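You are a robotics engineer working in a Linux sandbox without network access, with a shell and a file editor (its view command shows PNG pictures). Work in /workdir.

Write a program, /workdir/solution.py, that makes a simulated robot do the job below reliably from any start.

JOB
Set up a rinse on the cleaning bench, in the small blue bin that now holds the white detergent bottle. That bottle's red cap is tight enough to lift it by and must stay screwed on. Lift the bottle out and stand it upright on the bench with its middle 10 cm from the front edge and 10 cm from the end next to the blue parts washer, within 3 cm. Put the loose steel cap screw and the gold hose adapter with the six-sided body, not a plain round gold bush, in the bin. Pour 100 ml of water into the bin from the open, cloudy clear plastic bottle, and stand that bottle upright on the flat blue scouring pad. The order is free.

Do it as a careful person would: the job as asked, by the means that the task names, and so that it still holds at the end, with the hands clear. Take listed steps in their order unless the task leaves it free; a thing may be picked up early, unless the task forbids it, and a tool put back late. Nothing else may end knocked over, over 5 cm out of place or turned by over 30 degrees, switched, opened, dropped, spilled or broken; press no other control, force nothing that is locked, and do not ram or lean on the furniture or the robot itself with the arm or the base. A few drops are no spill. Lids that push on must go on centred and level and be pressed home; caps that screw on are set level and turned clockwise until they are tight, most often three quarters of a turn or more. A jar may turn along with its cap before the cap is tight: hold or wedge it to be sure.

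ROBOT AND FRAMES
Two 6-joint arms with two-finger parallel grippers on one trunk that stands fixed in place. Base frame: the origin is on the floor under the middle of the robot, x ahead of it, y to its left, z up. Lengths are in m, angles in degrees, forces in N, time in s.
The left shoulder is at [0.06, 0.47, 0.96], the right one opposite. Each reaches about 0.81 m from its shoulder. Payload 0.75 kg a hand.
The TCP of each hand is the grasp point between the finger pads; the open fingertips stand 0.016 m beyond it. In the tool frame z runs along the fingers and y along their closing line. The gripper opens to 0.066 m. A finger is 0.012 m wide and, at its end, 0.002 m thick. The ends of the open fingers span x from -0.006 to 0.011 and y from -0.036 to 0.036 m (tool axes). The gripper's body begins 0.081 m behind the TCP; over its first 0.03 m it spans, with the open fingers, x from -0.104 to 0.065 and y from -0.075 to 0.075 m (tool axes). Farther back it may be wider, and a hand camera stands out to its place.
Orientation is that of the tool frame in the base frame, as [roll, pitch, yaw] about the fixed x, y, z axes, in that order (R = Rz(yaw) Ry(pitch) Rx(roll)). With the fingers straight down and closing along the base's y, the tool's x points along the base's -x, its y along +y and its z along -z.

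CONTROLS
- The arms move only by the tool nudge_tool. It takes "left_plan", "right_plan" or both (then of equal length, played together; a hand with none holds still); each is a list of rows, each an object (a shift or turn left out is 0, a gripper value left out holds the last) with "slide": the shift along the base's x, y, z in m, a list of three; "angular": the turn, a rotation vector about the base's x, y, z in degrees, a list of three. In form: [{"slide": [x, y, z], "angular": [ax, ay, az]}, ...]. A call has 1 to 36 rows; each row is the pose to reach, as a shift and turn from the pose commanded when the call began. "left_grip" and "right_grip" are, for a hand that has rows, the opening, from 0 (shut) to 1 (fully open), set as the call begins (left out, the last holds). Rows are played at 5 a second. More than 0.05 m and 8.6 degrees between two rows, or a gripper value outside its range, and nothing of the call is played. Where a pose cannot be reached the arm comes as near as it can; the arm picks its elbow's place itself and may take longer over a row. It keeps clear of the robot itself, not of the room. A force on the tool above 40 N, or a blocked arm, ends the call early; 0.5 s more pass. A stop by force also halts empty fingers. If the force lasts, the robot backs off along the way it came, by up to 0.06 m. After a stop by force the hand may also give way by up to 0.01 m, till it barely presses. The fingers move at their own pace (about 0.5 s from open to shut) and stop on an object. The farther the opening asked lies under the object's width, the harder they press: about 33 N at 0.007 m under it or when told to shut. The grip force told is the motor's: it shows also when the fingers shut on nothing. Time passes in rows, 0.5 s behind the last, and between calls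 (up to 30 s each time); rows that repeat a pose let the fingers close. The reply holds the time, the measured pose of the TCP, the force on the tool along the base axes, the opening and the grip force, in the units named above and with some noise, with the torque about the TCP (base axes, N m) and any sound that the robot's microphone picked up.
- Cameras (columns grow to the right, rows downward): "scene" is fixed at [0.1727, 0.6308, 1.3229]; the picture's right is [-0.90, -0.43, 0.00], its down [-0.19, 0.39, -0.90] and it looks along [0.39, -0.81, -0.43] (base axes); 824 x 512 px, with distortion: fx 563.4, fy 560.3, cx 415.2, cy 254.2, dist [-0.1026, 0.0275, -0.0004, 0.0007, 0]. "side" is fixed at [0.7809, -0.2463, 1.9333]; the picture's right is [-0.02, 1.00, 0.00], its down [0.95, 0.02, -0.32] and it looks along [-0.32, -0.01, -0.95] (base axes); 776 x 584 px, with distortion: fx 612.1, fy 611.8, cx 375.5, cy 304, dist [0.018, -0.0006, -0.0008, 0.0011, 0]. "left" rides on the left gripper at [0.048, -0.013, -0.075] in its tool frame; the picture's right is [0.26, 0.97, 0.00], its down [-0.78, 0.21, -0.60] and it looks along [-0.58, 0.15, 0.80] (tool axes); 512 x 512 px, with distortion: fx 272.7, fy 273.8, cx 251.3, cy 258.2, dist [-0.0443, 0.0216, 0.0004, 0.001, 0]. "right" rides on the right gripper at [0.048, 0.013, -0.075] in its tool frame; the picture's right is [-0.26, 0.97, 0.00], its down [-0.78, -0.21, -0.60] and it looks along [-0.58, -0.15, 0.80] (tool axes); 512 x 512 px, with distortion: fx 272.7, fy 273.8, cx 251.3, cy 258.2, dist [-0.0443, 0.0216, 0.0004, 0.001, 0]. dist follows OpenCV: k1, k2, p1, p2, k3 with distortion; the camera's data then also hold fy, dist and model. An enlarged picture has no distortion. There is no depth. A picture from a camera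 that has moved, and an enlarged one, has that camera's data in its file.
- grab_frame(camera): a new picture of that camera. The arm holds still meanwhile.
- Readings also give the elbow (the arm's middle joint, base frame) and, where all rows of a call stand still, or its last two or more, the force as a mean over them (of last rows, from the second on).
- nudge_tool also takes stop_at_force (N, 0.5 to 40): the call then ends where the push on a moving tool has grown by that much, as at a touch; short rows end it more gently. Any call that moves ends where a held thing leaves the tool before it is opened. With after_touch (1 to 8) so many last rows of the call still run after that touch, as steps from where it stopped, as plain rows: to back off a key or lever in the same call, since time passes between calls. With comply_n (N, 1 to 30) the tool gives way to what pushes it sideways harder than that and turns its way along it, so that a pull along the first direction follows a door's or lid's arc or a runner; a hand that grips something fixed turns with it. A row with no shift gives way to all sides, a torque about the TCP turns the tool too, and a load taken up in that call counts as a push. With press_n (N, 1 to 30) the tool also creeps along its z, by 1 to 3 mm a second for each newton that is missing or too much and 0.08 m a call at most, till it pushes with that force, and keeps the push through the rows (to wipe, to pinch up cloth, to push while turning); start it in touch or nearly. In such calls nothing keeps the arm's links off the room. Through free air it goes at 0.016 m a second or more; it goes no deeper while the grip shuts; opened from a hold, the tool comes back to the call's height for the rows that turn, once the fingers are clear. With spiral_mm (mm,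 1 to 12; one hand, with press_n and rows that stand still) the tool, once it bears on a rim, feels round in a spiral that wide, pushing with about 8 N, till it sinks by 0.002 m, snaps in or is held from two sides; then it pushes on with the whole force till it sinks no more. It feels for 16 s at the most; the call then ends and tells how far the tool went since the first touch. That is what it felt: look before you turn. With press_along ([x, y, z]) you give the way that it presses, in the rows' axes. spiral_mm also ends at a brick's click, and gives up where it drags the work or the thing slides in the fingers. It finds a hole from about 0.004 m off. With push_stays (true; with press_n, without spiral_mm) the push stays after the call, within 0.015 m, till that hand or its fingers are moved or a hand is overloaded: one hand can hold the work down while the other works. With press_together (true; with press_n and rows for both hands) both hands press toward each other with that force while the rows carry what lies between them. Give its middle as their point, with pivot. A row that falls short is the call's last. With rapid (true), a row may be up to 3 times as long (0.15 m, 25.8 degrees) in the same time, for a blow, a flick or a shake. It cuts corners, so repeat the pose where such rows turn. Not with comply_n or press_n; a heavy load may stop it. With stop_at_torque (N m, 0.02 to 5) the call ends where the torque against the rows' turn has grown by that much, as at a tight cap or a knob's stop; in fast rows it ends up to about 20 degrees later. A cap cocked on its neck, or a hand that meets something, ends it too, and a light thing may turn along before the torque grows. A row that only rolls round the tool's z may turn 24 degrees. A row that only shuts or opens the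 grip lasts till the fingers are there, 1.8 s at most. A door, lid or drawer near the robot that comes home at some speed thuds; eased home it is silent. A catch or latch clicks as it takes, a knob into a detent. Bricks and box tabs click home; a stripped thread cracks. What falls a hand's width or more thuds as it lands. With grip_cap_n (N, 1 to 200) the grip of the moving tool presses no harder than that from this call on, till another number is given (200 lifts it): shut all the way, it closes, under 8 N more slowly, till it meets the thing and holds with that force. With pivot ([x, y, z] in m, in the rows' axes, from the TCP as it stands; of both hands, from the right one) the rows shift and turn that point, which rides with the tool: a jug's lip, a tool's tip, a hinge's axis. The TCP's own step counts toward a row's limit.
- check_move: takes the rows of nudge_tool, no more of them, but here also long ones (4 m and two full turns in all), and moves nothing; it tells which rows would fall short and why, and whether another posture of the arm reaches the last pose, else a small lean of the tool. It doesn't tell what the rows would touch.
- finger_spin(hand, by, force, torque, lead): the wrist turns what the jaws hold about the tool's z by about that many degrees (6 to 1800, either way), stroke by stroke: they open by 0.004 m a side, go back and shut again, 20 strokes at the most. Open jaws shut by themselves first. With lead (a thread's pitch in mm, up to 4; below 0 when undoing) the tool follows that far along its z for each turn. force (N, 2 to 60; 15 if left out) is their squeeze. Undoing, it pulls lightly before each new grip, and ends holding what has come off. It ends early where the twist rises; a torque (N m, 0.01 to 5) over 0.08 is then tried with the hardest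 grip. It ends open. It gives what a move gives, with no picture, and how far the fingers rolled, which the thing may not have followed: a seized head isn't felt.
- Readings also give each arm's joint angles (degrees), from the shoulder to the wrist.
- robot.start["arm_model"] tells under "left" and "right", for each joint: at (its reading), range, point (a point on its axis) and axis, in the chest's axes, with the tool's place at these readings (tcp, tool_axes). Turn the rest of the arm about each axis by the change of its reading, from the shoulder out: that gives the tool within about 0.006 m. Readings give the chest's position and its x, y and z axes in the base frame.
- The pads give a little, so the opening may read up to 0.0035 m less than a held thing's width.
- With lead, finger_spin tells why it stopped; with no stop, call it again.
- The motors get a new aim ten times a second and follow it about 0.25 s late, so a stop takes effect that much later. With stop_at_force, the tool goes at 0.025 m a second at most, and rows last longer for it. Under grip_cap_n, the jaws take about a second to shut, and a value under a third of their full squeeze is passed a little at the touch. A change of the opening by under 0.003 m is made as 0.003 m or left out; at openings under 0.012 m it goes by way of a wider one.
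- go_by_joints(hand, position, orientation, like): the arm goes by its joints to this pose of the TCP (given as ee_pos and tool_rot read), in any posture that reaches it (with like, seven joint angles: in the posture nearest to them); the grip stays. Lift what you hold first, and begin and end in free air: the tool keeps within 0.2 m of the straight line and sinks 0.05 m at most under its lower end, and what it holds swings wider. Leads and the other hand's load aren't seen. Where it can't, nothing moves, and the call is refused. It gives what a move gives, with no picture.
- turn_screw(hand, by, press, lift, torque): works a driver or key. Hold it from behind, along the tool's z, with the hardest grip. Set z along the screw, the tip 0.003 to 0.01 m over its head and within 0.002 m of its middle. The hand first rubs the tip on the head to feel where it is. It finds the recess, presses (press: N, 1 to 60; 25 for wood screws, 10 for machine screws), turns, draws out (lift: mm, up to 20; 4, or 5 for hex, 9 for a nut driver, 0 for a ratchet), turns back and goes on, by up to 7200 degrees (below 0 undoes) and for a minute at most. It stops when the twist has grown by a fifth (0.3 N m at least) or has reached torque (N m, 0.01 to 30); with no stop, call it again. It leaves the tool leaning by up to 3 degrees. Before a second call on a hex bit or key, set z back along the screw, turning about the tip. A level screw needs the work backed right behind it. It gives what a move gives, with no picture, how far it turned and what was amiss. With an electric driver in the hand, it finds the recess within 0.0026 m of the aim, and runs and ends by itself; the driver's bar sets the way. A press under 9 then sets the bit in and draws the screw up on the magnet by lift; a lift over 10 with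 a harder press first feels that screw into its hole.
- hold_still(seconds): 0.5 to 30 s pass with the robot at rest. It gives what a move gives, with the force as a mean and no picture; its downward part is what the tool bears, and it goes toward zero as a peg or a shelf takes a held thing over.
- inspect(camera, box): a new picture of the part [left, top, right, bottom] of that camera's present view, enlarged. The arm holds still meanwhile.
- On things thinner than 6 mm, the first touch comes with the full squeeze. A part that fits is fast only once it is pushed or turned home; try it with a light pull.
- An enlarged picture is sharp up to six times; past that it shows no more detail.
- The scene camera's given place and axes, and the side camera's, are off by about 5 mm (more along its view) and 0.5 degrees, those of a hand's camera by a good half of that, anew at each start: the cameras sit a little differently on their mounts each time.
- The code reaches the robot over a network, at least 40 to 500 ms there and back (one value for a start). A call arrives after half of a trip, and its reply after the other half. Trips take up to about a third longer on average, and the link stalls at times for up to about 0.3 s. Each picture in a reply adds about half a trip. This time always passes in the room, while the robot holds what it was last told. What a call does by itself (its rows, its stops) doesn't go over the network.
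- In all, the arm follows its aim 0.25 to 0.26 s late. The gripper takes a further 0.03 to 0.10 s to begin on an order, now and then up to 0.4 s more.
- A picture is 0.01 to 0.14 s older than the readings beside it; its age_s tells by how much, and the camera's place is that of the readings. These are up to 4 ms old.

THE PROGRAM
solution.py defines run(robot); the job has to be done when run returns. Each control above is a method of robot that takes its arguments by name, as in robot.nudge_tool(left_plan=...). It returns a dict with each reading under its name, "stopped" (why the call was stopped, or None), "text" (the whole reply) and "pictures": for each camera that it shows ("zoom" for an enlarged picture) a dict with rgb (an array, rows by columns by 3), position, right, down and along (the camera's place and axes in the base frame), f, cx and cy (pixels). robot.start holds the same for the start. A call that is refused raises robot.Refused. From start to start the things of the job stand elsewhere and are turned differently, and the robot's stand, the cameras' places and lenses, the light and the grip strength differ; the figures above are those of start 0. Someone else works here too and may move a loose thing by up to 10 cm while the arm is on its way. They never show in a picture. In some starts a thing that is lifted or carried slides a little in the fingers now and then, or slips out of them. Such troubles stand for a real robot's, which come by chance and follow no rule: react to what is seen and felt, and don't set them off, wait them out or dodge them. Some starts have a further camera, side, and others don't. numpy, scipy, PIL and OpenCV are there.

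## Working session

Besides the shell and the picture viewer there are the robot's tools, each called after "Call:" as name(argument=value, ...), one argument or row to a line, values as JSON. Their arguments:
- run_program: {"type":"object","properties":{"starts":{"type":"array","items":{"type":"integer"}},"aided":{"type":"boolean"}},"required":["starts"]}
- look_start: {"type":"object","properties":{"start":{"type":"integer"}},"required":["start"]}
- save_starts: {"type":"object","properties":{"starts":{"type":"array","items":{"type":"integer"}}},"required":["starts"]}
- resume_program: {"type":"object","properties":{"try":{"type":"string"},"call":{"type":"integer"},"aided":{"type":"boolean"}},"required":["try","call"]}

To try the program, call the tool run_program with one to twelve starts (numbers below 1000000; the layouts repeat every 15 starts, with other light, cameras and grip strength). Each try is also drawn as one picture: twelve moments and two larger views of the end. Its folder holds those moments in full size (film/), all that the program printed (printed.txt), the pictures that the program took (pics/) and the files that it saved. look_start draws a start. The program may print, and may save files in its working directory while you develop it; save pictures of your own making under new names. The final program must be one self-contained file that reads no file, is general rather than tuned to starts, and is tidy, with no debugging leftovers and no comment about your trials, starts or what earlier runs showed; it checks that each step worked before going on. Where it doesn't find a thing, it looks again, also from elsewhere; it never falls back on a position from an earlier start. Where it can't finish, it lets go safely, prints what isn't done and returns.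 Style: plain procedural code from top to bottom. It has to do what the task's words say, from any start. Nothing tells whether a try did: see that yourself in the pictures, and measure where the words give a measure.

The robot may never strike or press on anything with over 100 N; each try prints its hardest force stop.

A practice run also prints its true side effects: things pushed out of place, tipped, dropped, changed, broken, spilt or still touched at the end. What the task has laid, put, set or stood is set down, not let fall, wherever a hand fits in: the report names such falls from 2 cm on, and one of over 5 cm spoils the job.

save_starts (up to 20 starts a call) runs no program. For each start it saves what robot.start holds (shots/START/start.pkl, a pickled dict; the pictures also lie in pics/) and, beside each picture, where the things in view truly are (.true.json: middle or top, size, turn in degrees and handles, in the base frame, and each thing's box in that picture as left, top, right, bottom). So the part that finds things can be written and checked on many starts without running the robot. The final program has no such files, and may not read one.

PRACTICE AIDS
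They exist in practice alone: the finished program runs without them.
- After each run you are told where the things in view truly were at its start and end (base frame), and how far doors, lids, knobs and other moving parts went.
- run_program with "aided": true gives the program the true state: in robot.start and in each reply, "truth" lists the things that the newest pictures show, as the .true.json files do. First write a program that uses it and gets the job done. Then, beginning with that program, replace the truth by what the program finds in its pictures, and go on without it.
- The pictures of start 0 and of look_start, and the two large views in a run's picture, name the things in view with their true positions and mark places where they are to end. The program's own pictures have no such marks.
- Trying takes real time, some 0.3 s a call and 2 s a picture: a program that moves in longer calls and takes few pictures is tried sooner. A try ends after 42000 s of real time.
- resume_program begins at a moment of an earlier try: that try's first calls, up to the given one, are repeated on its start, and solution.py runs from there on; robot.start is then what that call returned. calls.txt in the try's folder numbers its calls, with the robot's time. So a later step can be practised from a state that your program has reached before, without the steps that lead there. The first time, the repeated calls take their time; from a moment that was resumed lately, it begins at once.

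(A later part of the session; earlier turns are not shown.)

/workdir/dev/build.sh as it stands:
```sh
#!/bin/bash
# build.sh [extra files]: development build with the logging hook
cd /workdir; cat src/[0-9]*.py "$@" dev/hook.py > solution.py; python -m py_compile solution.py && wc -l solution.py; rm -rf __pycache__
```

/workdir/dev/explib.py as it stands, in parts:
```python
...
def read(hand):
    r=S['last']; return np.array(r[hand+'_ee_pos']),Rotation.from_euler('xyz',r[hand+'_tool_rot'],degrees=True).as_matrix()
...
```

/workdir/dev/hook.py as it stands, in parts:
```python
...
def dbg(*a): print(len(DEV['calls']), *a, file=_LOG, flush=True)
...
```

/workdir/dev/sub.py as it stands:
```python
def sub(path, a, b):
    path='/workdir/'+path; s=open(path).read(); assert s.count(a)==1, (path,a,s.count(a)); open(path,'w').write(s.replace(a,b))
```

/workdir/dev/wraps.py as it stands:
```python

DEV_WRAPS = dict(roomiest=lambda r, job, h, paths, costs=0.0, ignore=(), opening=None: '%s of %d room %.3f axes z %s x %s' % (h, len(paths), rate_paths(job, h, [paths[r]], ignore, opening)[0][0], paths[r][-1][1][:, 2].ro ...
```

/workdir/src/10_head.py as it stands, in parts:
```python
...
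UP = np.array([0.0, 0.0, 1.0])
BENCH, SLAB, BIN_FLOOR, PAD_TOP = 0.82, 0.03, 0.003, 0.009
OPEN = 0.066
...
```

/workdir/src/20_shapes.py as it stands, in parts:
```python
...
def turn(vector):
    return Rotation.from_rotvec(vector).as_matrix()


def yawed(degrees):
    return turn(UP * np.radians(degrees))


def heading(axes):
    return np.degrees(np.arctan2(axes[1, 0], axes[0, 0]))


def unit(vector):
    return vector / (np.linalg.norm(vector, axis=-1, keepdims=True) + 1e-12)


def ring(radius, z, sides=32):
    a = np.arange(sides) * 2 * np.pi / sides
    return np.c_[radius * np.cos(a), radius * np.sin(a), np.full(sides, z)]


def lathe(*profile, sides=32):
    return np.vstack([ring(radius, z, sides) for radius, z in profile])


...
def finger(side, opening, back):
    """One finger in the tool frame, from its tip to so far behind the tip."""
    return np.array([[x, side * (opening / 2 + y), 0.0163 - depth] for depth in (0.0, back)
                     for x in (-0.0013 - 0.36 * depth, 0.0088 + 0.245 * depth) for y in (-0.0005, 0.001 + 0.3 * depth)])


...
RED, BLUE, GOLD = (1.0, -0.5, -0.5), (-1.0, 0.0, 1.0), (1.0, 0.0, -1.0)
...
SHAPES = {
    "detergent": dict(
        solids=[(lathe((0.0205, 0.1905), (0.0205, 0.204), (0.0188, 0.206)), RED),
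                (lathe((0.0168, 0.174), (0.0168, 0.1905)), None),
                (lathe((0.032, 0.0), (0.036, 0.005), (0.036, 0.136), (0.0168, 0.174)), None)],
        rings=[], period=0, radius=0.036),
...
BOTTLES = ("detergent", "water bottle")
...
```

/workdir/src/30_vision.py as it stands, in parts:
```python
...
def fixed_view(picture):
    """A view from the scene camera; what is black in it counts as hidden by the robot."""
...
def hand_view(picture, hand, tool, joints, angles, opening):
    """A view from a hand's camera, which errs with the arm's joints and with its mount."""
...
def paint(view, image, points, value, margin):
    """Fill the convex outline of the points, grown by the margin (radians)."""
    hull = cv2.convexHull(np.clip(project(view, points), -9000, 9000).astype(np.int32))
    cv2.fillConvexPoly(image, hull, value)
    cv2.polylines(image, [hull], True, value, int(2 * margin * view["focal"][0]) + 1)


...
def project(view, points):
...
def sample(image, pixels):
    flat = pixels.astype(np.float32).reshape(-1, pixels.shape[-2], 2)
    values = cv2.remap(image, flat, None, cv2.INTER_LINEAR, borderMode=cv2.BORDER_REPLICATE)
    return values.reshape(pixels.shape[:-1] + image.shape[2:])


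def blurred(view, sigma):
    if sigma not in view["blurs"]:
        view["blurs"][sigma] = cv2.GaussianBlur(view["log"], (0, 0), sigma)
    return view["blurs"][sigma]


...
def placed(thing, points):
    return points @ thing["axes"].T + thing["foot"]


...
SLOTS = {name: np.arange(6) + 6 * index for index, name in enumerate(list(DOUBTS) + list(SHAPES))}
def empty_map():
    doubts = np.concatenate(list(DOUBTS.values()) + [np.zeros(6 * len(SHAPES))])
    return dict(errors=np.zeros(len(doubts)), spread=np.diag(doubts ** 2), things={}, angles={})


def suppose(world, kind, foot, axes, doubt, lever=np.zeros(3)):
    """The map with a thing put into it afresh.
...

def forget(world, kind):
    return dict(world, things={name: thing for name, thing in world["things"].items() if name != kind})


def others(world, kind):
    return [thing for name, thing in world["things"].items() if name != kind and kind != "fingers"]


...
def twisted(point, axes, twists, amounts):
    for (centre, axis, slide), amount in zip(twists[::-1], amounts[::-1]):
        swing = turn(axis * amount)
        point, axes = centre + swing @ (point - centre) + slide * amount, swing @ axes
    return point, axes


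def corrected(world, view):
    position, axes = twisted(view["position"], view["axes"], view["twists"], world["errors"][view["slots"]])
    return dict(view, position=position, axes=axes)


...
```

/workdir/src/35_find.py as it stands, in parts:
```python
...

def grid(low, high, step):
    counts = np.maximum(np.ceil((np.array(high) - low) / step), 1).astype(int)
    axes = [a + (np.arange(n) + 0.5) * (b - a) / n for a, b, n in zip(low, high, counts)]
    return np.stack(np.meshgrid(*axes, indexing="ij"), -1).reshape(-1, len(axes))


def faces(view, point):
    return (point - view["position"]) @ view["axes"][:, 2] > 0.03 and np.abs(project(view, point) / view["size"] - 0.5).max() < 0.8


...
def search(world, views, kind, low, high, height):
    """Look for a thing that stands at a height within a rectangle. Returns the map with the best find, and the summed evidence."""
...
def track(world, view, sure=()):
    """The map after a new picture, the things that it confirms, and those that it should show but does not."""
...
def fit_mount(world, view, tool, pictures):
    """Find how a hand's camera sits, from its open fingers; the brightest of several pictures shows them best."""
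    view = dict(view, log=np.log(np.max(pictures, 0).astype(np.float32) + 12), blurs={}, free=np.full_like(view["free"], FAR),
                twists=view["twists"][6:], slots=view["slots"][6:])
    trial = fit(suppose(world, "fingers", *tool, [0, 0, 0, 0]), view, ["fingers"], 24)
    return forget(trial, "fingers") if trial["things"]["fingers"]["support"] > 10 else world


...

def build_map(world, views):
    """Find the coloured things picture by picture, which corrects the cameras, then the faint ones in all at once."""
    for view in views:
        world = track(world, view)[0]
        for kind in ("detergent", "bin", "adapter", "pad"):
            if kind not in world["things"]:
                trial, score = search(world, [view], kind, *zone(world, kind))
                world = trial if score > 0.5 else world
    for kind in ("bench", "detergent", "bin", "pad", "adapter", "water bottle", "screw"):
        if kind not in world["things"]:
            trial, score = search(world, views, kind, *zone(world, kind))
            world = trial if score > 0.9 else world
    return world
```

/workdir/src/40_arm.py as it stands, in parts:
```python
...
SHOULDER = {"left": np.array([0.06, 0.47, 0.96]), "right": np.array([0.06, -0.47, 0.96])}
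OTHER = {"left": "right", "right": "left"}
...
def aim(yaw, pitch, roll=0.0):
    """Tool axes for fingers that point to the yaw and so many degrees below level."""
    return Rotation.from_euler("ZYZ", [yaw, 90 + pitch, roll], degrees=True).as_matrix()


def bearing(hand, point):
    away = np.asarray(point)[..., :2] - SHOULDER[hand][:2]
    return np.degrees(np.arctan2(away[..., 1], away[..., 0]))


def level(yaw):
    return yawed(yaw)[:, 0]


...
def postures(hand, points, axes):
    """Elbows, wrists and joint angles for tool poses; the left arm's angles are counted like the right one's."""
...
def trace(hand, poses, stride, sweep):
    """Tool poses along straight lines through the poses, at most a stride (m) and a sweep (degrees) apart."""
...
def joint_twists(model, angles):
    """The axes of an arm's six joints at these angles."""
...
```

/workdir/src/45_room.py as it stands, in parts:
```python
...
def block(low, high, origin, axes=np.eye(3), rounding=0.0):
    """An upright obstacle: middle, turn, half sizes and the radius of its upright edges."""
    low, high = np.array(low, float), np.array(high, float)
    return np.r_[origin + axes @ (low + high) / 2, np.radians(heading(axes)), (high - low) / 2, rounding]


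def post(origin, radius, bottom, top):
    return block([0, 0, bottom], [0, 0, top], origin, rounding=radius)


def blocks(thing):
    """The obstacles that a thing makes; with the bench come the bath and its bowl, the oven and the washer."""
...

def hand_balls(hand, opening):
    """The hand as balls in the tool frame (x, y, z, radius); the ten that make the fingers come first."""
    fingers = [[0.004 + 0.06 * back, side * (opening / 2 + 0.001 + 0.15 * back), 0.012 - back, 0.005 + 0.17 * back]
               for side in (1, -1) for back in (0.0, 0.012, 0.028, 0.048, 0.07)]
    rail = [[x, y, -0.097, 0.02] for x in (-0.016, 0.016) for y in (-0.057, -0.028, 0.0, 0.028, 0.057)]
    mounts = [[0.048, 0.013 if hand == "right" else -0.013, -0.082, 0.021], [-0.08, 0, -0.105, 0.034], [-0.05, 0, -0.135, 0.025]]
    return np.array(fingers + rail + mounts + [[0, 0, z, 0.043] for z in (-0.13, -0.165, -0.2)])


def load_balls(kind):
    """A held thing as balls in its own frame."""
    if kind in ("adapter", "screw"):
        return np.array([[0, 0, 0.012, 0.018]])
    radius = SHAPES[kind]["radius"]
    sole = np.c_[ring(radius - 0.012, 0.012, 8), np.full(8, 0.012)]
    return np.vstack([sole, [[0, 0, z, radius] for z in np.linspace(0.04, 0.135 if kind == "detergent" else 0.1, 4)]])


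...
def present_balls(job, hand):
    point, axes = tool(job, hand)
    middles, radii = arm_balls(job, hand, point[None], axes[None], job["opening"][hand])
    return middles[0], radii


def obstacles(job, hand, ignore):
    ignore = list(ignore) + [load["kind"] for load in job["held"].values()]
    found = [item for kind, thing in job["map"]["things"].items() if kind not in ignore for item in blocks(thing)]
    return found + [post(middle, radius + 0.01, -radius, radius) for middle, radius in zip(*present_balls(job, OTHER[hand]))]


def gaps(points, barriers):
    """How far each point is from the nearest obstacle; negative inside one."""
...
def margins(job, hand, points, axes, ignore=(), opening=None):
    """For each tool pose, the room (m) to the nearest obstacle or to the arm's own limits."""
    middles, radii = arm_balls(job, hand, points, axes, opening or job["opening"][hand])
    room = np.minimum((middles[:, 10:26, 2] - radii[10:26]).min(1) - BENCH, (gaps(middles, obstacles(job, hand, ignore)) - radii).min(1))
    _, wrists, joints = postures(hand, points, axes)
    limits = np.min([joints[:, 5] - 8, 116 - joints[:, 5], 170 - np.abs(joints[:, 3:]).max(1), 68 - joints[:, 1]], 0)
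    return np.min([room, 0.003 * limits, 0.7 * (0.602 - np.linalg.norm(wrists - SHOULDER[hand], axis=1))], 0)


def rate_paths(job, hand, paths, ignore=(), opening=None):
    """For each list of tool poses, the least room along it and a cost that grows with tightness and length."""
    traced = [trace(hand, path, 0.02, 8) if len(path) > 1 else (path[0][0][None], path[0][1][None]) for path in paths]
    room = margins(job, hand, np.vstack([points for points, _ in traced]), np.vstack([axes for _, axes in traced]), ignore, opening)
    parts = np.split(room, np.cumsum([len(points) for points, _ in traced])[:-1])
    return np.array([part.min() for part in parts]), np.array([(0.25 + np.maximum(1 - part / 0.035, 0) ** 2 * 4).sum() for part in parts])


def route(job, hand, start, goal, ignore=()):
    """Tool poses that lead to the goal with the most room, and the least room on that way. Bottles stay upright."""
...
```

```bash
cd /workdir && cp -r src old/src_017 && python - <<'E'
exec(open('dev/sub.py').read())
sub('src/30_vision.py','def forget(world, kind):','''def hitched(world, kind, twists, slots):
    """The map in which a thing errs along with the joints that carry it."""
    link = np.eye(len(world["errors"]))
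    link[np.ix_(SLOTS[kind], slots)] = np.c_[np.cross(twists[:, 1], world["things"][kind]["foot"] - twists[:, 0]), twists[:, 1]].T
    return dict(world, spread=link @ world["spread"] @ link.T)


def forget(world, kind):''')
s=open('src/45_room.py').read(); a=s.index('def hand_balls'); b=s.index('def load_balls')
s=s[:a]+'''FINGER_BALLS, ARM_BALLS = 16, 37


def hand_balls(hand, opening):
    """The hand as balls in the tool frame (x, y, z, radius), the fingers first."""
    fingers = [[0.004 + flare * back, side * (opening / 2 + 0.001 + 0.15 * back), 0.012 - back, 0.005 + 0.17 * back] for side in (1, -1)
               for back, flare in [(0.0, 0.0), (0.012, -0.06)] + list(itertools.product((0.028, 0.046, 0.064), (-0.2, 0.1)))]
    rail = [[x, y, -0.097, 0.02] for x in (-0.016, 0.016) for y in (-0.057, -0.028, 0.0, 0.028, 0.057)]
    mounts = [[0.048, 0.013 if hand == "right" else -0.013, -0.082, 0.021], [-0.08, 0, -0.105, 0.034], [-0.05, 0, -0.135, 0.025]]
    return np.array(fingers + rail + mounts + [[0, 0, z, 0.043] for z in (-0.13, -0.165, -0.2)])


'''+s[b:]
s=s.replace('''    room = np.minimum((middles[:, 10:26, 2] - radii[10:26]).min(1) - BENCH, (gaps(middles, obstacles(job, hand, ignore)) - radii).min(1))''','''    over = (middles[..., 2] - radii)[:, FINGER_BALLS:ARM_BALLS].min(1) - BENCH
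    room = np.minimum(over, (gaps(middles, obstacles(job, hand, ignore)) - radii).min(1))''')
s=s.replace('''    return found + [post(middle, radius + 0.01, -radius, radius) for middle, radius in zip(*present_balls(job, OTHER[hand]))]''','''    middles, radii = present_balls(job, OTHER[hand])
    return found + [post(middle, radius + 0.01, -radius, radius) for middle, radius in zip(middles, radii) if radius > 0.0125]''')
open('src/45_room.py','w').write(s)
E
cat > src/50_move.py <<'E'


# ------------------------------------------------------------------ moving

def require(condition, trouble):
    if not condition:
        raise RuntimeError(trouble)


def place(job, kind):
    """A thing as the map has it."""
    require(kind in job["map"]["things"], f"the {kind} is not to be found")
    return job["map"]["things"][kind]


def reading(job, hand):
    return np.array(job["readings"][hand + "_ee_pos"]), Rotation.from_euler("xyz", job["readings"][hand + "_tool_rot"], degrees=True).as_matrix()


def arm_twists(job, hand, angles=None):
    return joint_twists(job["robot"].start["arm_model"][hand], job["readings"][hand + "_joint angles"] if angles is None else angles)


def tool(job, hand):
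    """Where the tool truly is: its reading, corrected by the joint errors in the map."""
    return twisted(*reading(job, hand), arm_twists(job, hand), job["map"]["errors"][SLOTS[hand + " arm"]])


def as_read(job, hand, pose):
    """What the tool reads when it is truly at the pose."""
    angles = postures(hand, pose[0][None], pose[1][None])[2][0] * np.resize([1 if hand == "right" else -1, 1], 7)
    return twisted(*pose, arm_twists(job, hand, angles), -job["map"]["errors"][SLOTS[hand + " arm"]])


def polar(hand, azimuth, reach, height, pitch):
    return np.r_[(SHOULDER[hand] + reach * level(azimuth))[:2], height], aim(azimuth, pitch)


def shifted(pose, shift):
    return pose[0] + shift, pose[1]


def note_reply(job, reply):
    """Keep the readings, and carry the held things along in the map."""
    job["readings"] = reply
    for hand, load in job["held"].items():
        point, axes = tool(job, hand)
        world = suppose(job["map"], load["kind"], point + axes @ load["foot"], axes @ load["axes"],
                        [0.004, 0.004, 2, 2], -axes @ load["foot"])
        job["map"] = hitched(world, load["kind"], arm_twists(job, hand), SLOTS[hand + " arm"])


def holds(job, hand):
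    least, most = GRIPS[job["held"][hand]["kind"]]["widths"]
    return least < job["readings"][hand + "_width"] < most


def send(job, hand, waypoints, pace):
    """Lead the hand's command through the waypoints. Returns whether nothing stopped it."""
    points, axes = trace(hand, [job["command"][hand]] + waypoints, 0.03 * pace, 6 * pace)
    for first in range(1, len(points), 36):
        start, start_axes = job["command"][hand]
        poses = list(zip(points[first:first + 36], axes[first:first + 36]))
        rows = [dict(slide=(point - start).tolist(), angular=Rotation.from_matrix(turned @ start_axes.T).as_rotvec(degrees=True).tolist())
                for point, turned in poses]
        note_reply(job, job["robot"].nudge_tool(**{hand + "_plan": rows}))
        stopped = job["readings"]["stopped"] or np.linalg.norm(reading(job, hand)[0] - poses[-1][0]) > 0.085
        job["command"][hand] = reading(job, hand) if stopped else poses[-1]
        require(hand not in job["held"] or holds(job, hand), f"the {hand} hand has lost its load")
        if stopped:
            return False
    return True


def move(job, hand, poses, pace=1.0):
    """Move through true poses; a loaded arm is led as much higher as it sags now."""
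    sag = max(job["command"][hand][0][2] - reading(job, hand)[0][2], 0.01) if hand in job["held"] else 0.0
    return send(job, hand, [shifted(as_read(job, hand, pose), sag * UP) for pose in poses], pace)


def nudge(job, hand, poses, pace=0.5):
    """Move by the differences to true poses, so that the arm keeps the lead that its friction needs."""
    (point, axes), (command, command_axes) = tool(job, hand), job["command"][hand]
    return send(job, hand, [(command + pose[0] - point, pose[1] @ axes.T @ command_axes) for pose in poses], pace)


def settle(job, hand, pose, slack):
    """Nudge until the tool is within the slack (m) of the pose, and half of it in height. Returns whether it got there."""
    for tries in range(12):
        point, axes = tool(job, hand)
        miss = (pose[0] - point) / [slack, slack, slack / 2]
        askew = Rotation.from_matrix(axes @ pose[1].T).magnitude() > 0.035
        if np.abs(miss).max() < 1 + 0.06 * tries and not askew:
            return True
        if not nudge(job, hand, [(np.where(np.abs(miss) > 0.4, pose[0], point), pose[1] if askew or not tries else axes)]):
            break
    return False


def travel(job, hand, goal, pace=1.0, ignore=()):
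    """Go to a pose round the obstacles."""
    start = tool(job, hand)
    poses, room = route(job, hand, start, goal, ignore)
    require(room > min(margins(job, hand, start[0][None], start[1][None], ignore)[0], 0) - 0.004, f"the {hand} hand finds no free way")
    require(move(job, hand, poses, pace), f"the {hand} arm was stopped on its way")


def set_fingers(job, hand, opening):
    """Open or shut the fingers where they are."""
    rows = [dict(slide=[0, 0, 0], angular=[0, 0, 0])] * 3
    note_reply(job, job["robot"].nudge_tool(**{hand + "_plan": rows, hand + "_grip": min(opening / OPEN, 1.0)}))
    if job["readings"]["stopped"]:
        job["command"][hand] = reading(job, hand)
    job["opening"][hand] = job["readings"][hand + "_width"]


def rest(job, hand):
    """Bring an empty hand out of the way, open."""
    pose = polar(hand, *REST[hand])
    if np.linalg.norm(tool(job, hand)[0] - pose[0]) > 0.05:
        travel(job, hand, pose)
    if job["opening"][hand] < OPEN - 0.003:
        set_fingers(job, hand, OPEN)
E
cat > src/55_look.py <<'E'


# ------------------------------------------------------------------ looking

# Poses of the hands: azimuth and reach from the shoulder, height and pitch.
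REST = {"left": (-75, 0.27, 1.17, 70), "right": (25, 0.27, 1.17, 70)}
SURVEY = {"right": [(45, 0.36, 1.17, 65), (55, 0.45, 1.12, 70), (45, 0.45, 1.11, 80)],
          "left": [(-45, 0.32, 1.17, 60), (-48, 0.28, 1.12, 85), (-45, 0.42, 1.12, 55)]}
SIDESTEPS = [(0, 0, 0, 0), (-9, 0.05, 0, -4), (8, -0.03, 0, 0)]


def photograph(job, camera, box=None):
    reply = job["robot"].grab_frame(camera=camera) if box is None else job["robot"].inspect(camera=camera, box=box)
    picture = reply["pictures"][camera if box is None else "zoom"]
    if camera == "scene":
        return fixed_view(picture)
    view = hand_view(picture, camera, reading(job, camera), arm_twists(job, camera),
                     job["readings"][camera + "_joint angles"], job["opening"][camera])
    now, (middles, radii) = corrected(job["map"], view), present_balls(job, OTHER[camera])
    for middle, radius in zip(middles[:ARM_BALLS], radii):
        if faces(now, middle):
            paint(now, view["free"], middle + radius * grid([-1.6] * 3, [1.6] * 3, 2), 0.0, 0.01)
    return view


def look(job, camera):
    """Take a picture and bring the map up to date. Returns the things that it confirms."""
    view = job["view"] = photograph(job, camera)
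    job["map"], confirmed, missed = track(job["map"], view, [load["kind"] for load in job["held"].values()])
    for kind in [kind for kind in missed if kind in COLOURED and camera != "scene"]:
        foot = place(job, kind)["foot"]
        trial, score = search(forget(job["map"], kind), [view], kind, foot[:2] - 0.13, foot[:2] + 0.13, foot[2])
        if score > 0.55:
            job["map"] = trial
            confirmed.append(kind)
    load = job["held"].get(camera)
    if load and load["kind"] in confirmed:
        (point, axes), thing = tool(job, camera), place(job, load["kind"])
        load.update(foot=(thing["foot"] - point) @ axes, axes=axes.T @ thing["axes"])
    return confirmed


def lose(job, kind):
    """Take a thing off the map, so that it has to be found again."""
    job["map"] = forget(job["map"], kind)


def tour(job, hand):
    """Pictures of the bench from a hand's camera at several places, which differ from one survey to the next."""
    views = []
    for spot in np.add(SURVEY[hand], SIDESTEPS[job["surveys"] % len(SIDESTEPS)]):
        require(move(job, hand, [polar(hand, *spot)]), f"the {hand} arm was stopped on its way")
        views.append(photograph(job, hand))
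    move(job, hand, [polar(hand, *REST[hand])])
    return views


def survey(job):
    """Find the things that are missing in the map, with both hands' cameras."""
    start, views = job["robot"].start, []
    for hand in ("right", "left"):
        views += tour(job, hand)
        if not job["surveys"]:
            first = reading(dict(readings=start), hand)
            view = hand_view(start["pictures"][hand], hand, first, arm_twists(job, hand), start[hand + "_joint angles"], OPEN)
            job["map"] = fit_mount(job["map"], view, first, [seen["rgb"] for seen in views[-3:]] + [view["rgb"]])
    job["surveys"] += 1
    job["map"] = build_map(job["map"], views, job["stowed"])
    look(job, "scene")


def locate(job, kinds):
    """Survey the bench till these things, and those that the arms could knock over, are in the map."""
    for _ in SIDESTEPS:
        if not {"bench", *BOTTLES, *kinds} <= set(job["map"]["things"]):
            for hand in SHOULDER:
                rest(job, hand)
            survey(job)
    for kind in ["bench", *kinds]:
        place(job, kind)


def outlooks(job, hand, target, kind):
    """Poses from which a hand's camera looks down aslant on a spot of a thing, the best first."""
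    ways = np.array(list(itertools.product(bearing(hand, target) + np.arange(-60, 61, 10), (20, 26, 32), (0.3, 0.34, 0.38, 0.42))))
    axes = np.array([aim(yaw, slope + 20) for yaw, slope, _ in ways])
    eyes = np.array([target - aim(yaw, slope)[:, 2] * far for yaw, slope, far in ways])
    points = eyes - axes @ [0.048, 0, -0.075]
    sight = gaps(target + np.linspace(0.25, 0.9, 25)[:, None] * (eyes - target)[:, None], obstacles(job, hand, [kind])).min(1)
    room = np.minimum(margins(job, hand, points, axes), sight - 0.02)
    merit = np.minimum(room, 0.035) - 0.0001 * np.abs(ways[:, 0] - bearing(hand, target)) - 0.0006 * np.abs(ways[:, 1] - 25)
    return [(points[index], axes[index]) for index in np.argsort(-merit) if room[index] > 0.005]
E
cat > src/60_handle.py <<'E'


# ------------------------------------------------------------------ taking and setting down

# How a thing is taken: the height on it, the depth in the fingers, the opening that goes round it,
# the openings between which it is held, and the hand's pitches, the best first.
GRIPS = {"detergent": dict(height=0.1945, depth=-0.002, opening=OPEN, widths=(0.033, 0.044), pitches=(25, 15, 35, 45)),
         "water bottle": dict(height=0.1325, depth=0.007, opening=OPEN, widths=(0.047, 0.061), pitches=(30, 22, 40, 50, 60)),
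         "adapter": dict(height=0.02, depth=0.01, opening=0.046, widths=(0.012, 0.033), pitches=(80, 90, 70, 60, 50, 40)),
         "screw": dict(height=0.008, depth=0.0105, opening=0.036, widths=(0.005, 0.021), pitches=(80, 90, 70, 60, 50))}


def grip_pose(thing, axes):
    grip = GRIPS[thing["kind"]]
    height = grip["height"] + 0.004 * abs(axes[2, 0]) + 0.012 * abs(axes[2, 1])
    return thing["foot"] + UP * height - axes @ [0.003, 0, grip["depth"]], axes


def backed(pose, gap):
    """The pose, drawn back and up by the gap."""
    return shifted(pose, gap * unit(0.25 * UP - pose[1][:, 2]))


def upright(axes):
    return Rotation.align_vectors([UP], [axes[:, 2]])[0].as_matrix() @ axes


def tilt(axes):
    return np.degrees(np.arccos(np.clip(axes[2, 2], -1, 1)))


def holding(job, hand, foot, axes):
    """The tool pose that brings the hand's load to this foot and these axes."""
    load = job["held"][hand]
    turned = axes @ load["axes"].T
    return foot - turned @ load["foot"], turned


def roomiest(job, hand, paths, costs=0.0, ignore=(), opening=None):
    """Of several paths, the index of the best one and its room; room counts for more than the costs."""
    room = rate_paths(job, hand, paths, ignore, opening)[0]
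    best = int(np.argmin(costs - 100 * np.minimum(room, 0.015) - 15 * np.minimum(room, 0.04)))
    return best, room[best]


def best_grasp(job, hand, thing, goal=None, pitches=None, yaws=range(-60, 61, 10)):
    """The tool's axes with which a hand best takes a thing, and stands it at the goal, and the room that it has then."""
    kind, paths, costs = thing["kind"], [], []
    pitches = pitches or GRIPS[kind]["pitches"]
    for yaw, pitch, roll in itertools.product(yaws if kind in BOTTLES else yaws[::2], pitches, [180] if kind in BOTTLES else range(0, 360, 15)):
        axes = aim(bearing(hand, thing["foot"]) + yaw, pitch, roll)
        askew = abs(axes[:, 1] @ thing["axes"][:, 0]) if kind == "screw" else 0.0
        if abs(axes[2, 1]) < 0.3 and askew < 0.25 and (pitch < 90 or yaw == 0):
            start = grip_pose(thing, axes)
            paths.append([backed(start, 0.1), start, shifted(start, 0.08 * UP)])
            costs.append(0.004 * abs(pitch - pitches[0]) + 0.001 * abs(yaw) + askew + abs(axes[2, 1]))
            if goal is not None:
                end = grip_pose(dict(thing, foot=goal), aim(bearing(hand, goal) + yaw, pitch, roll))
                paths[-1] += [shifted(end, 0.05 * UP), end]
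    best, room = roomiest(job, hand, paths, np.array(costs), [kind], GRIPS[kind]["opening"])
    return paths[best][1][1], room


def approach(job, hand, kind, axes):
    """Bring the open fingers round a thing in stages, with a look at each."""
    first = place(job, kind)["foot"]
    travel(job, hand, backed(grip_pose(place(job, kind), axes), 0.12))
    set_fingers(job, hand, GRIPS[kind]["opening"])
    for before, gap in ((0.12, 0.075), (0.075, 0.04), (0.04, 0.0), (0.0, 0.0)):
        if kind not in look(job, hand) and before:
            lose(job, kind)
        require(np.linalg.norm(place(job, kind)["foot"] - first) < 0.025, f"the {kind} has been moved")
        require(settle(job, hand, backed(grip_pose(place(job, kind), axes), gap), 0.003 + gap * gap), f"the fingers do not get to the {kind}")


def take(job, hand, kind, grasp):
    """Pick a thing up, clear of the bin's rim; the grasp is the tool's axes and the room for them."""
    axes, room = grasp
    require(room > -0.004, f"the {hand} hand has no room to take the {kind}")
    rest(job, OTHER[hand])
    approach(job, hand, kind, axes)
    (point, axes), thing = tool(job, hand), place(job, kind)
    stance = yawed(heading(axes[:, ::-1])) if kind in BOTTLES else thing["axes"]
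    job["held"][hand] = dict(kind=kind, foot=(thing["foot"] - point) @ axes * [1, 0, 1], axes=axes.T @ stance)
    set_fingers(job, hand, 0.0)
    set_fingers(job, hand, 0.0)
    require(holds(job, hand), f"the fingers have missed the {kind}")
    for _ in range(6):
        missing = BENCH + 0.08 - place(job, kind)["foot"][2]
        if missing > 0:
            nudge(job, hand, [shifted(tool(job, hand), (missing + 0.015) * UP)], 0.4)
    look(job, hand)


def lower(job, hand, goal):
    """Sink the load step by step, steering it upright and over the goal, till it bears on what is there.

    goal gives the spot from the map, which each look improves.
    """
    kind, stuck = job["held"][hand]["kind"], 0
    for _ in range(20):
        if place(job, kind)["foot"][2] - goal(job)[2] > 0.012:
            look(job, hand)
        thing, before = place(job, kind), tool(job, hand)
        above = thing["foot"][2] - goal(job)[2]
        if above > 0.025:
            aside = np.linalg.norm((thing["foot"] - goal(job))[:2])
            nudge(job, hand, [holding(job, hand, goal(job) + min(0.55 * above + aside, above) * UP, upright(thing["axes"]))], 0.3)
        else:
            nudge(job, hand, [shifted(before, -max(0.5 * above, 0.005) * UP)], 0.1)
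        stuck = stuck + 1 if before[0][2] - tool(job, hand)[0][2] < 0.0015 else 0
        if above < -0.002 or (stuck and above < 0.005) or (stuck > 2 and above < 0.025):
            return
    raise RuntimeError(f"the {kind} does not come down")


def release(job, hand, height):
    """Open the fingers, note that the load now stands at this height, and draw the hand away."""
    thing = place(job, job["held"].pop(hand)["kind"])
    set_fingers(job, hand, job["opening"][hand] + (0.03 if thing["kind"] in BOTTLES else 0.014))
    job["map"] = suppose(job["map"], thing["kind"], np.r_[thing["foot"][:2], height], upright(thing["axes"]), [0.006, 0.001, 0.2, 10])
    withdraw(job, hand, [thing["kind"]])


def withdraw(job, hand, ignore):
    start = tool(job, hand)
    paths = [[start, shifted(start, unit(rise * UP - start[1][:, 2]) * 0.1)] for rise in (0.3, 0.7, 1.5, 5.0)]
    nudge(job, hand, paths[int(np.argmin(rate_paths(job, hand, paths, ignore)[1]))][1:], 0.6)


def best_stance(job, hand, foot):
    """The tool pose with which a hand best stands its load on a spot, and the room that it has then."""
    thing, start = place(job, job["held"][hand]["kind"]), tool(job, hand)
    turns = np.arange(-60, 61, 7.5)
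    ends = [holding(job, hand, foot, yawed(bearing(hand, foot) - bearing(hand, thing["foot"]) + yaw) @ upright(thing["axes"])) for yaw in turns]
    wrists = postures(hand, *[np.array(part) for part in zip(start, *ends)])[2][:, 4:]
    unwinding = np.abs(wrists[1:] - wrists[0]).max(1) > 150
    best, room = roomiest(job, hand, [[shifted(end, 0.06 * UP), end, backed(end, 0.08)] for end in ends], 0.002 * np.abs(turns) + 9 * unwinding)
    return ends[best], room


def set_down(job, hand, goal):
    """Stand the load on the spot that goal gives from the map, and see that it is there."""
    kind = job["held"][hand]["kind"]
    for _ in range(3):
        spot = goal(job)
        pose, room = best_stance(job, hand, spot)
        require(room > -0.004, f"the {hand} hand has no room to set the {kind} down")
        travel(job, hand, shifted(pose, 0.06 * UP), 0.6)
        look(job, hand)
        if np.linalg.norm(goal(job) - spot) < 0.02:
            break
    lower(job, hand, goal)
    release(job, hand, goal(job)[2])
    if kind not in look(job, hand):
        lose(job, kind)
    require(np.linalg.norm(place(job, kind)["foot"] - goal(job)) < 0.02, f"the {kind} stands beside its place")


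def free_spots(job, kind):
    """Spots on the bare bench where a thing can stand."""
    spots = placed(place(job, "bench"), grid([0.04, -0.4, 0], [0.29, -0.05, 0], 0.035))
    barriers = [item for thing in others(job["map"], kind) for item in blocks(thing)]
    barriers += [block([-0.08, -0.055, 0], [0.08, 0.055, 0.02], thing["foot"], thing["axes"])
                 for thing in others(job["map"], kind) if thing["kind"] in ("bin", "pad")]
    return spots[gaps(spots + 0.01 * UP, barriers) > SHAPES[kind]["radius"] + 0.025]


def shared_spot(job, kind, rooms):
    """A free spot for a thing, with the most room by each of the functions in rooms."""
    spots = free_spots(job, kind)
    require(len(spots), f"there is no free spot for the {kind}")
    merits = [min(0.025, *[room(spot) for room in rooms]) - 0.02 * np.linalg.norm(spot - place(job, kind)["foot"]) for spot in spots]
    return spots[int(np.argmax(merits))]


def fetch(job, hand, kind, grasp):
    """Take a thing with a hand; where that has no room, the other hand first moves it. grasp plans for a thing at some place."""
    other, thing = OTHER[hand], place(job, kind)
    rest(job, other)
    if grasp(thing)[1] < 0.004 and best_grasp(job, other, thing)[1] > 0.004:
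        rest(job, hand)
        spot = shared_spot(job, kind, [lambda spot: grasp(dict(thing, foot=spot))[1], lambda spot: best_grasp(job, other, thing, spot)[1]])
        take(job, other, kind, best_grasp(job, other, thing, spot))
        set_down(job, other, lambda job: spot)
        rest(job, other)
    take(job, hand, kind, grasp(place(job, kind)))


def let_go(job, hand):
    """After a trouble, leave a hand empty and out of the way."""
    if hand in job["held"] and holds(job, hand):
        kind = job["held"][hand]["kind"]
        spot = shared_spot(job, kind, [lambda spot: best_stance(job, hand, spot)[1]])
        set_down(job, hand, lambda job: spot)
    elif hand in job["held"]:
        lose(job, job["held"].pop(hand)["kind"])
        set_fingers(job, hand, job["opening"][hand] + 0.015)
    if tool(job, hand)[0][2] < BENCH + 0.25:
        withdraw(job, hand, GRIPS)
    rest(job, hand)
E
cat > src/70_steps.py <<'E'


# ------------------------------------------------------------------ the detergent bottle

def detergent_goal(job):
    return placed(place(job, "bench"), np.array([0.1, -0.1, 0.0]))


def stand_detergent(job):
    locate(job, ["detergent"])
    thing, goal = place(job, "detergent"), detergent_goal(job)
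    hand = max(SHOULDER, key=lambda hand: min(best_grasp(job, hand, thing, goal)[1], 0.015 + 0.001 * (hand == "right")))
    take(job, hand, "detergent", best_grasp(job, hand, thing, goal))
    set_down(job, hand, detergent_goal)


# ------------------------------------------------------------------ the screw and the adapter

def best_drop(job, hand):
    """The tool pose that best brings a small part down to the bin's floor, beside what lies there, and its room."""
    tub, load, paths, costs = place(job, "bin"), job["held"][hand], [], []
    body = np.vstack([placed(load, points) for points, _ in SHAPES[load["kind"]]["solids"]])
    ways = itertools.product((-0.035, -0.02, 0.02, 0.035), (-20, 0, 20), (90, 80, 70, 60), range(0, 360, 30))
    for along, yaw, pitch, roll in [way for way in ways if way[2] < 90 or way[1] == 0]:
        spot, axes = placed(tub, np.array([along, 0, BIN_FLOOR])), aim(bearing(hand, tub["foot"]) + yaw, pitch, roll)
        turned = body @ axes.T
        lowest = min(turned[:, 2].min(), (finger(1, 0.03, 0.01) @ axes.T)[:, 2].min(), (finger(-1, 0.03, 0.01) @ axes.T)[:, 2].min())
        end = (spot + np.r_[-turned[:, :2].mean(0), 0.003 - lowest], axes)
        paths.append([shifted(end, 0.08 * UP), end])
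        crowding = sum(max(0.055 - np.linalg.norm(placed(tub, earlier) - spot), 0) for earlier in job["stowed"].values())
        costs.append(0.004 * tilt(axes @ load["axes"]) + 40 * crowding)
    best, room = roomiest(job, hand, paths, np.array(costs), opening=job["opening"][hand] + 0.014)
    return paths[best][1], room


def foreign_area(job, spot):
    """The area (mm2) round a spot of the bin's floor that is not blue in the last picture."""
    tub, view = place(job, "bin"), corrected(job["map"], job["view"])
    floor = placed(tub, grid([-0.064, -0.042, 0.01], [0.064, 0.042, 0.01], 0.001))
    pixels = project(view, floor)[None]
    blueness, free = sample(blurred(view, 1.0), pixels)[0] @ BLUE, sample(view["free"], pixels)[0] > 0
    near = np.linalg.norm((floor - spot)[:, :2], axis=1) < 0.035
    return int(np.sum(free & near & (blueness < 0.6 * np.median(blueness[free])))) if free.any() else 0


def stow(job, kind):
    """Put a small part in the bin."""
    hand = "right"
    locate(job, [kind, "bin"])
    fetch(job, hand, kind, lambda thing: best_grasp(job, hand, thing))
    for height in (0.09, 0.09, 0.045, 0.0):
        if height == 0.09:
            pose, room = best_drop(job, hand)
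            require(room > -0.004, "there is no room in the bin")
            planned = place(job, "bin")["foot"]
            travel(job, hand, shifted(pose, height * UP), 0.8)
        else:
            require(settle(job, hand, shifted(pose, place(job, "bin")["foot"] - planned + height * UP), 0.005) or not height, "the hand does not get into the bin")
        if height and "bin" not in look(job, hand) and height == 0.09:
            lose(job, "bin")
    spot = place(job, kind)["foot"]
    require(spot[2] < BENCH + 0.035, "the hand does not get into the bin")
    release(job, hand, BENCH + BIN_FLOOR)
    lose(job, kind)
    look(job, hand)
    require(foreign_area(job, spot) > 120, f"the {kind} is not to be seen in the bin")
    job["stowed"][kind] = (spot - place(job, "bin")["foot"]) @ place(job, "bin")["axes"]
E
cat > src/75_water.py <<'E'


# ------------------------------------------------------------------ the water

WANTED = 100.0
MOUTH, NECK, BORE, BOTTOM = 0.142, 0.0262, 0.0385, 0.004
FLOW = 0.17e6      # ml/s for each square metre of the water's squared height over the lip
FORWARD = 22       # degrees by which the bottle tips the way that the fingers point, so that the water misses them
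POURING_PITCH = 22  # at this pitch the fingers' edges lie level on the bottle's shoulder, and the neck holds firm


def drained(volume, angle, seconds):
    """What is left (ml) in the tipped bottle after each tenth of a second."""
    heads, z = np.linspace(0, 0.04, 81), np.arange(BOTTOM + 0.0005, MOUTH, 0.001)
    radius, angle = np.interp(z, [0.1085, 0.131], [BORE, NECK]), np.radians(angle)
    chord = np.clip(((heads[:, None] + (MOUTH - z) * np.cos(angle)) / np.sin(angle) - NECK) / radius, -1, 1)
    volumes = 1000 * (radius ** 2 * (np.arcsin(chord) + chord * np.sqrt(1 - chord ** 2) + np.pi / 2)).sum(1)
    left = [volume]
    for _ in range(int(10 * seconds)):
        left.append(left[-1] - 0.1 * FLOW * np.interp(left[-1], volumes, heads) ** 2)
    return np.array(left)


def draining_angle(before, after, seconds):
    """The tilt at which the water sinks from one volume to another in this time."""
    angles = np.arange(50, 111, 0.25)
    return angles[np.argmin([abs(drained(before, angle, seconds)[-1] - after) + 1e-4 * abs(angle - 100) for angle in angles])]


def water_line(world, view):
    """The height of the water in the bottle, and how clearly its rim shows: darker below on the far wall, lighter on the near one."""
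    now, thing = corrected(world, view), world["things"]["water bottle"]
    away = (thing["foot"] - now["position"]) @ thing["axes"]
    rim = ring(BORE, 0, 240) @ (thing["axes"] @ yawed(np.degrees(np.arctan2(away[1], away[0])) - 90)).T
    heights, lines = np.arange(0.085, BOTTOM + 0.002, -0.0002), []
    for slant in np.radians(np.arange(-3, 4)):
        lift = heights[:, None] - rim[:, 2] + slant * ring(BORE, 0, 240)[:, 0]
        wall = sample(blurred(now, 0.8), project(now, thing["foot"] + rim + lift[..., None] * thing["axes"][:, 2])).mean(-1)
        step = -cv2.Sobel(cv2.GaussianBlur(wall, (0, 0), 2), cv2.CV_32F, 0, 1, ksize=1)
        edge = np.tanh(step / 0.004) + 0.1 * np.tanh(step / 0.03)
        far, near = edge[:, 18:103].mean(1), -edge[:, 138:223].mean(1)
        apart = np.abs(heights[:, None] + 0.001 - heights)
        both = far[:, None] + near - (apart / 0.005) ** 2
        first, second = np.unravel_index(both.argmax(), both.shape)
        lines.append((both.max(), (heights[first] + heights[second]) / 2))
    return max(lines)[::-1]


def gauge(job):
    """The water (ml) in the bottle that the right hand holds upright, read by the left hand's camera."""
    note_reply(job, job["robot"].hold_still(seconds=2))
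    for tries in range(4):
        if tries or not job["watching"]:
            poses = outlooks(job, "left", place(job, "water bottle")["foot"] + 0.03 * UP, "water bottle")
            require(poses, "the left hand has no room to look at the water")
            travel(job, "left", poses[4 * tries % len(poses)])
            job["watching"] = True
        look(job, "left")
        thing = place(job, "water bottle")
        pixels = project(corrected(job["map"], job["view"]), placed(thing, lathe((0.045, -0.012), (0.045, 0.115))))
        middle, half = (pixels.min(0) + pixels.max(0)) / 2, np.ptp(pixels, axis=0).max() / 2
        view = photograph(job, "left", np.clip(np.r_[middle - half, middle + half], 0, job["view"]["size"][0]).astype(int).tolist())
        world = track(suppose(job["map"], "water bottle", thing["foot"], thing["axes"], [0.007, 0.007, 1.5, 1]), view, ["water bottle"])[0]
        height, clearness = water_line(world, view)
        if clearness > 1.1:
            return 1e6 * np.pi * BORE ** 2 * (height - BOTTOM)
    raise RuntimeError("the water's level cannot be read")


def pouring(job, way, angle):
    """The tool pose that tips the bottle to the right by the angle; the way is the lip's last height over the bin and the yaw."""
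    height, yaw = way
    spot = place(job, "bin")["foot"] + height * UP - 0.018 * level(yaw - 90)
    rise = max(np.cos(np.radians(angle)), 0)
    yaw += 20 * rise ** 2
    tipped = turn(np.radians(angle) * level(yaw))
    lip = tipped @ (NECK * level(yaw - 90) + MOUTH * UP)
    return holding(job, "right", spot + 0.11 * rise ** 1.5 * UP - lip, tipped @ yawed(yaw - FORWARD))


def best_pour(job):
    """The way of tipping the bottle over the bin with the most room, and low."""
    ways = list(itertools.product((0.12, 0.13, 0.14, 0.155), range(-42, 43, 6)))
    paths = [[pouring(job, way, angle) for angle in range(0, 99, 14)] for way in ways]
    best, room = roomiest(job, "right", paths, np.array([10 * height for height, _ in ways]))
    require(room > 0, "there is no room to pour")
    return ways[best]


def tip(job, way, angles, pace):
    require(nudge(job, "right", [pouring(job, way, angle) for angle in angles], pace), "the right arm was stopped while pouring")


def pour_once(job, way, volume, amount, bias):
    """Tip the bottle till about this amount has run out, and right it. Returns the tilt and the time that the water ran.

    The bias is how much more the bottle pours, in degrees of tilt, than it should by its shape.
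    """
    top = draining_angle(volume, volume - amount, 6) - bias
    brink = min(draining_angle(volume, volume - 0.01, 6) - bias - 9, 75)
    tip(job, way, np.linspace(0, brink - 8, 5)[1:], 0.7)
    for _ in range(3):
        seen = look(job, "left") + look(job, "right")
        tip(job, way, [brink], 0.3)
        ready = "bin" in seen and np.linalg.norm((pouring(job, way, brink)[0] - tool(job, "right")[0]) * [1, 1, 0.6]) < 0.012
        if ready:
            break
    angle, began = 0.0, 0.0
    if ready:
        tip(job, way, [top], 0.2)
        angle, began = tilt(place(job, "water bottle")["axes"]), job["readings"]["clock"] - 1.5
        seconds = np.sum(drained(volume, angle + bias, 12) > volume - amount) / 10
        note_reply(job, job["robot"].hold_still(seconds=float(max(seconds - 2, 0.5))))
    seconds = job["readings"]["clock"] - began + 0.5
    tip(job, way, np.linspace(brink, 0, 6), 0.7)
    tip(job, way, [0], 0.3)
    require(ready, "the bottle's lip does not get over the bin")
    return angle, seconds


def pour_water(job):
    """Pour in rounds, each smaller than the last, and read the bottle's level between them."""
    locate(job, ["water bottle", "bin"])
    fetch(job, "right", "water bottle", lambda thing: best_grasp(job, "right", thing, pitches=[POURING_PITCH], yaws=range(-55, -4, 5)))
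    for _ in range(2):
        way = best_pour(job)
        travel(job, "right", pouring(job, way, 0), 0.5)
        look(job, "right")
    settle(job, "right", pouring(job, way, 0), 0.012)
    job["watching"], bias = False, 0.5
    volume = gauge(job)
    goal = job.setdefault("water to keep", volume - WANTED)
    for _ in range(8):
        missing = volume - goal
        if missing < 3:
            break
        angle, seconds = pour_once(job, way, volume, missing if missing < 20 else min(0.75 * missing, 55), bias)
        before, volume = volume, gauge(job)
        bias = np.clip(draining_angle(before, min(volume, before - 0.5), seconds) - angle, bias - 3, bias + 3)
    require(volume - goal < 10, f"only {WANTED + goal - volume:.0f} ml have been poured")
    print(f"Poured {WANTED + goal - volume:.0f} ml.")


def pad_goal(job):
    return place(job, "pad")["foot"] + PAD_TOP * UP


def stand_water_bottle(job):
    """Stand the bottle on the pad; where the right hand cannot reach that, it leaves the bottle to the left one."""
    kind = "water bottle"
    rest(job, "left")
    if "right" in job["held"]:
        if "pad" in job["map"]["things"] and best_stance(job, "right", pad_goal(job))[1] > 0.015:
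            set_down(job, "right", pad_goal)
            return
        thing = dict(place(job, kind), axes=np.eye(3))
        spot = shared_spot(job, kind, [lambda spot: best_stance(job, "right", spot)[1],
                                       lambda spot: best_grasp(job, "left", dict(thing, foot=spot), pad_goal(job))[1]])
        set_down(job, "right", lambda job: spot)
        rest(job, "right")
    locate(job, [kind, "pad"])
    fetch(job, "left", kind, lambda thing: best_grasp(job, "left", thing, pad_goal(job)))
    set_down(job, "left", pad_goal)
E
cat > src/90_run.py <<'E'


# ------------------------------------------------------------------ the job

def attempt(job, step):
    """Do a step, starting it over after a trouble. Returns the last trouble, or None."""
    for _ in range(4):
        try:
            step(job)
            return None
        except (RuntimeError, job["robot"].Refused) as error:
            trouble = str(error)
        for hand in sorted(SHOULDER, key=lambda hand: hand in job["held"]):
            try:
                let_go(job, hand)
            except (RuntimeError, job["robot"].Refused):
                continue
    return trouble


def run(robot):
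    job = dict(robot=robot, readings=robot.start, map=empty_map(), held={}, stowed={}, surveys=0, opening=dict(left=OPEN, right=OPEN))
    job["command"] = {hand: reading(job, hand) for hand in SHOULDER}
    for hand in SHOULDER:
        azimuth = bearing(hand, tool(job, hand)[0])
        move(job, hand, [polar(hand, step, *REST[hand][1:]) for step in np.linspace(azimuth, REST[hand][0], 4)])
    steps = [("stand the detergent bottle at its place", stand_detergent),
             ("put the adapter in the bin", lambda job: stow(job, "adapter")),
             ("put the screw in the bin", lambda job: stow(job, "screw")),
             ("pour the water", pour_water),
             ("stand the water bottle on the pad", stand_water_bottle),
             ("take the hands away", lambda job: [let_go(job, hand) for hand in SHOULDER])]
    for words, step in steps:
        trouble = attempt(job, step)
        if trouble:
            print(f"Not done: {words} ({trouble}).")
E
python - <<'E'
import os; os.chdir('/workdir')
exec(open('dev/sub.py').read())
sub('src/35_find.py','def build_map(world, views):','def build_map(world, views, stowed):')
sub('src/35_find.py','''        for kind in ("detergent", "bin", "adapter", "pad"):
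            if kind not in world["things"]:''','''        for kind in COLOURED:
            if kind not in world["things"] and kind not in stowed:''')
sub('src/35_find.py','''"water bottle", "screw"):
        if kind not in world["things"]:''','''"water bottle", "screw"):
        if kind not in world["things"] and kind not in stowed:''')
sub('src/35_find.py','\n\ndef grid(','COLOURED = ("detergent", "bin", "adapter", "pad")\n\n\ndef grid(')
open('dev/wraps.py','w').write('''
DEV_WRAPS = dict(
    best_grasp=lambda r, job, h, t, *a, **k: '%s %s at %s room %.3f z %s x %s' % (h, t['kind'], t['foot'].round(2), r[1], r[0][:, 2].round(2), r[0][:, 0].round(2)) if t is job['map']['things'].get(t['kind']) else '',
    best_drop=lambda r, job, h: '%s room %.3f z %s x %s' % (r[0][0].round(3), r[1], r[0][1][:, 2].round(2), r[0][1][:, 0].round(2)),
    best_pour=lambda r, job: str(r), shared_spot=lambda r, *a: str(r.round(3)), foreign_area=lambda r, *a: 'area %d' % r,
    water_line=lambda r, *a: 'height %.1f clear %.2f' % (1000 * r[0], r[1]), gauge=lambda r, job: '%.1f ml' % r,
    pour_once=lambda r, job, way, v, a, b: 'from %.1f want %.1f bias %.2f -> tilt %.2f for %.1f s' % (v, a, b, *r),
    lose=lambda r, job, k: 'LOST ' + k, attempt=lambda r, job, s: 'STEP ENDS ' + str(r))
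_require = require
def require(condition, trouble):
    if not condition: dbg('TROUBLE', trouble); print('trouble:', trouble)
    _require(condition, trouble)
''')
E
dev/build.sh dev/wraps.py
```

```text
1509 solution.py
```

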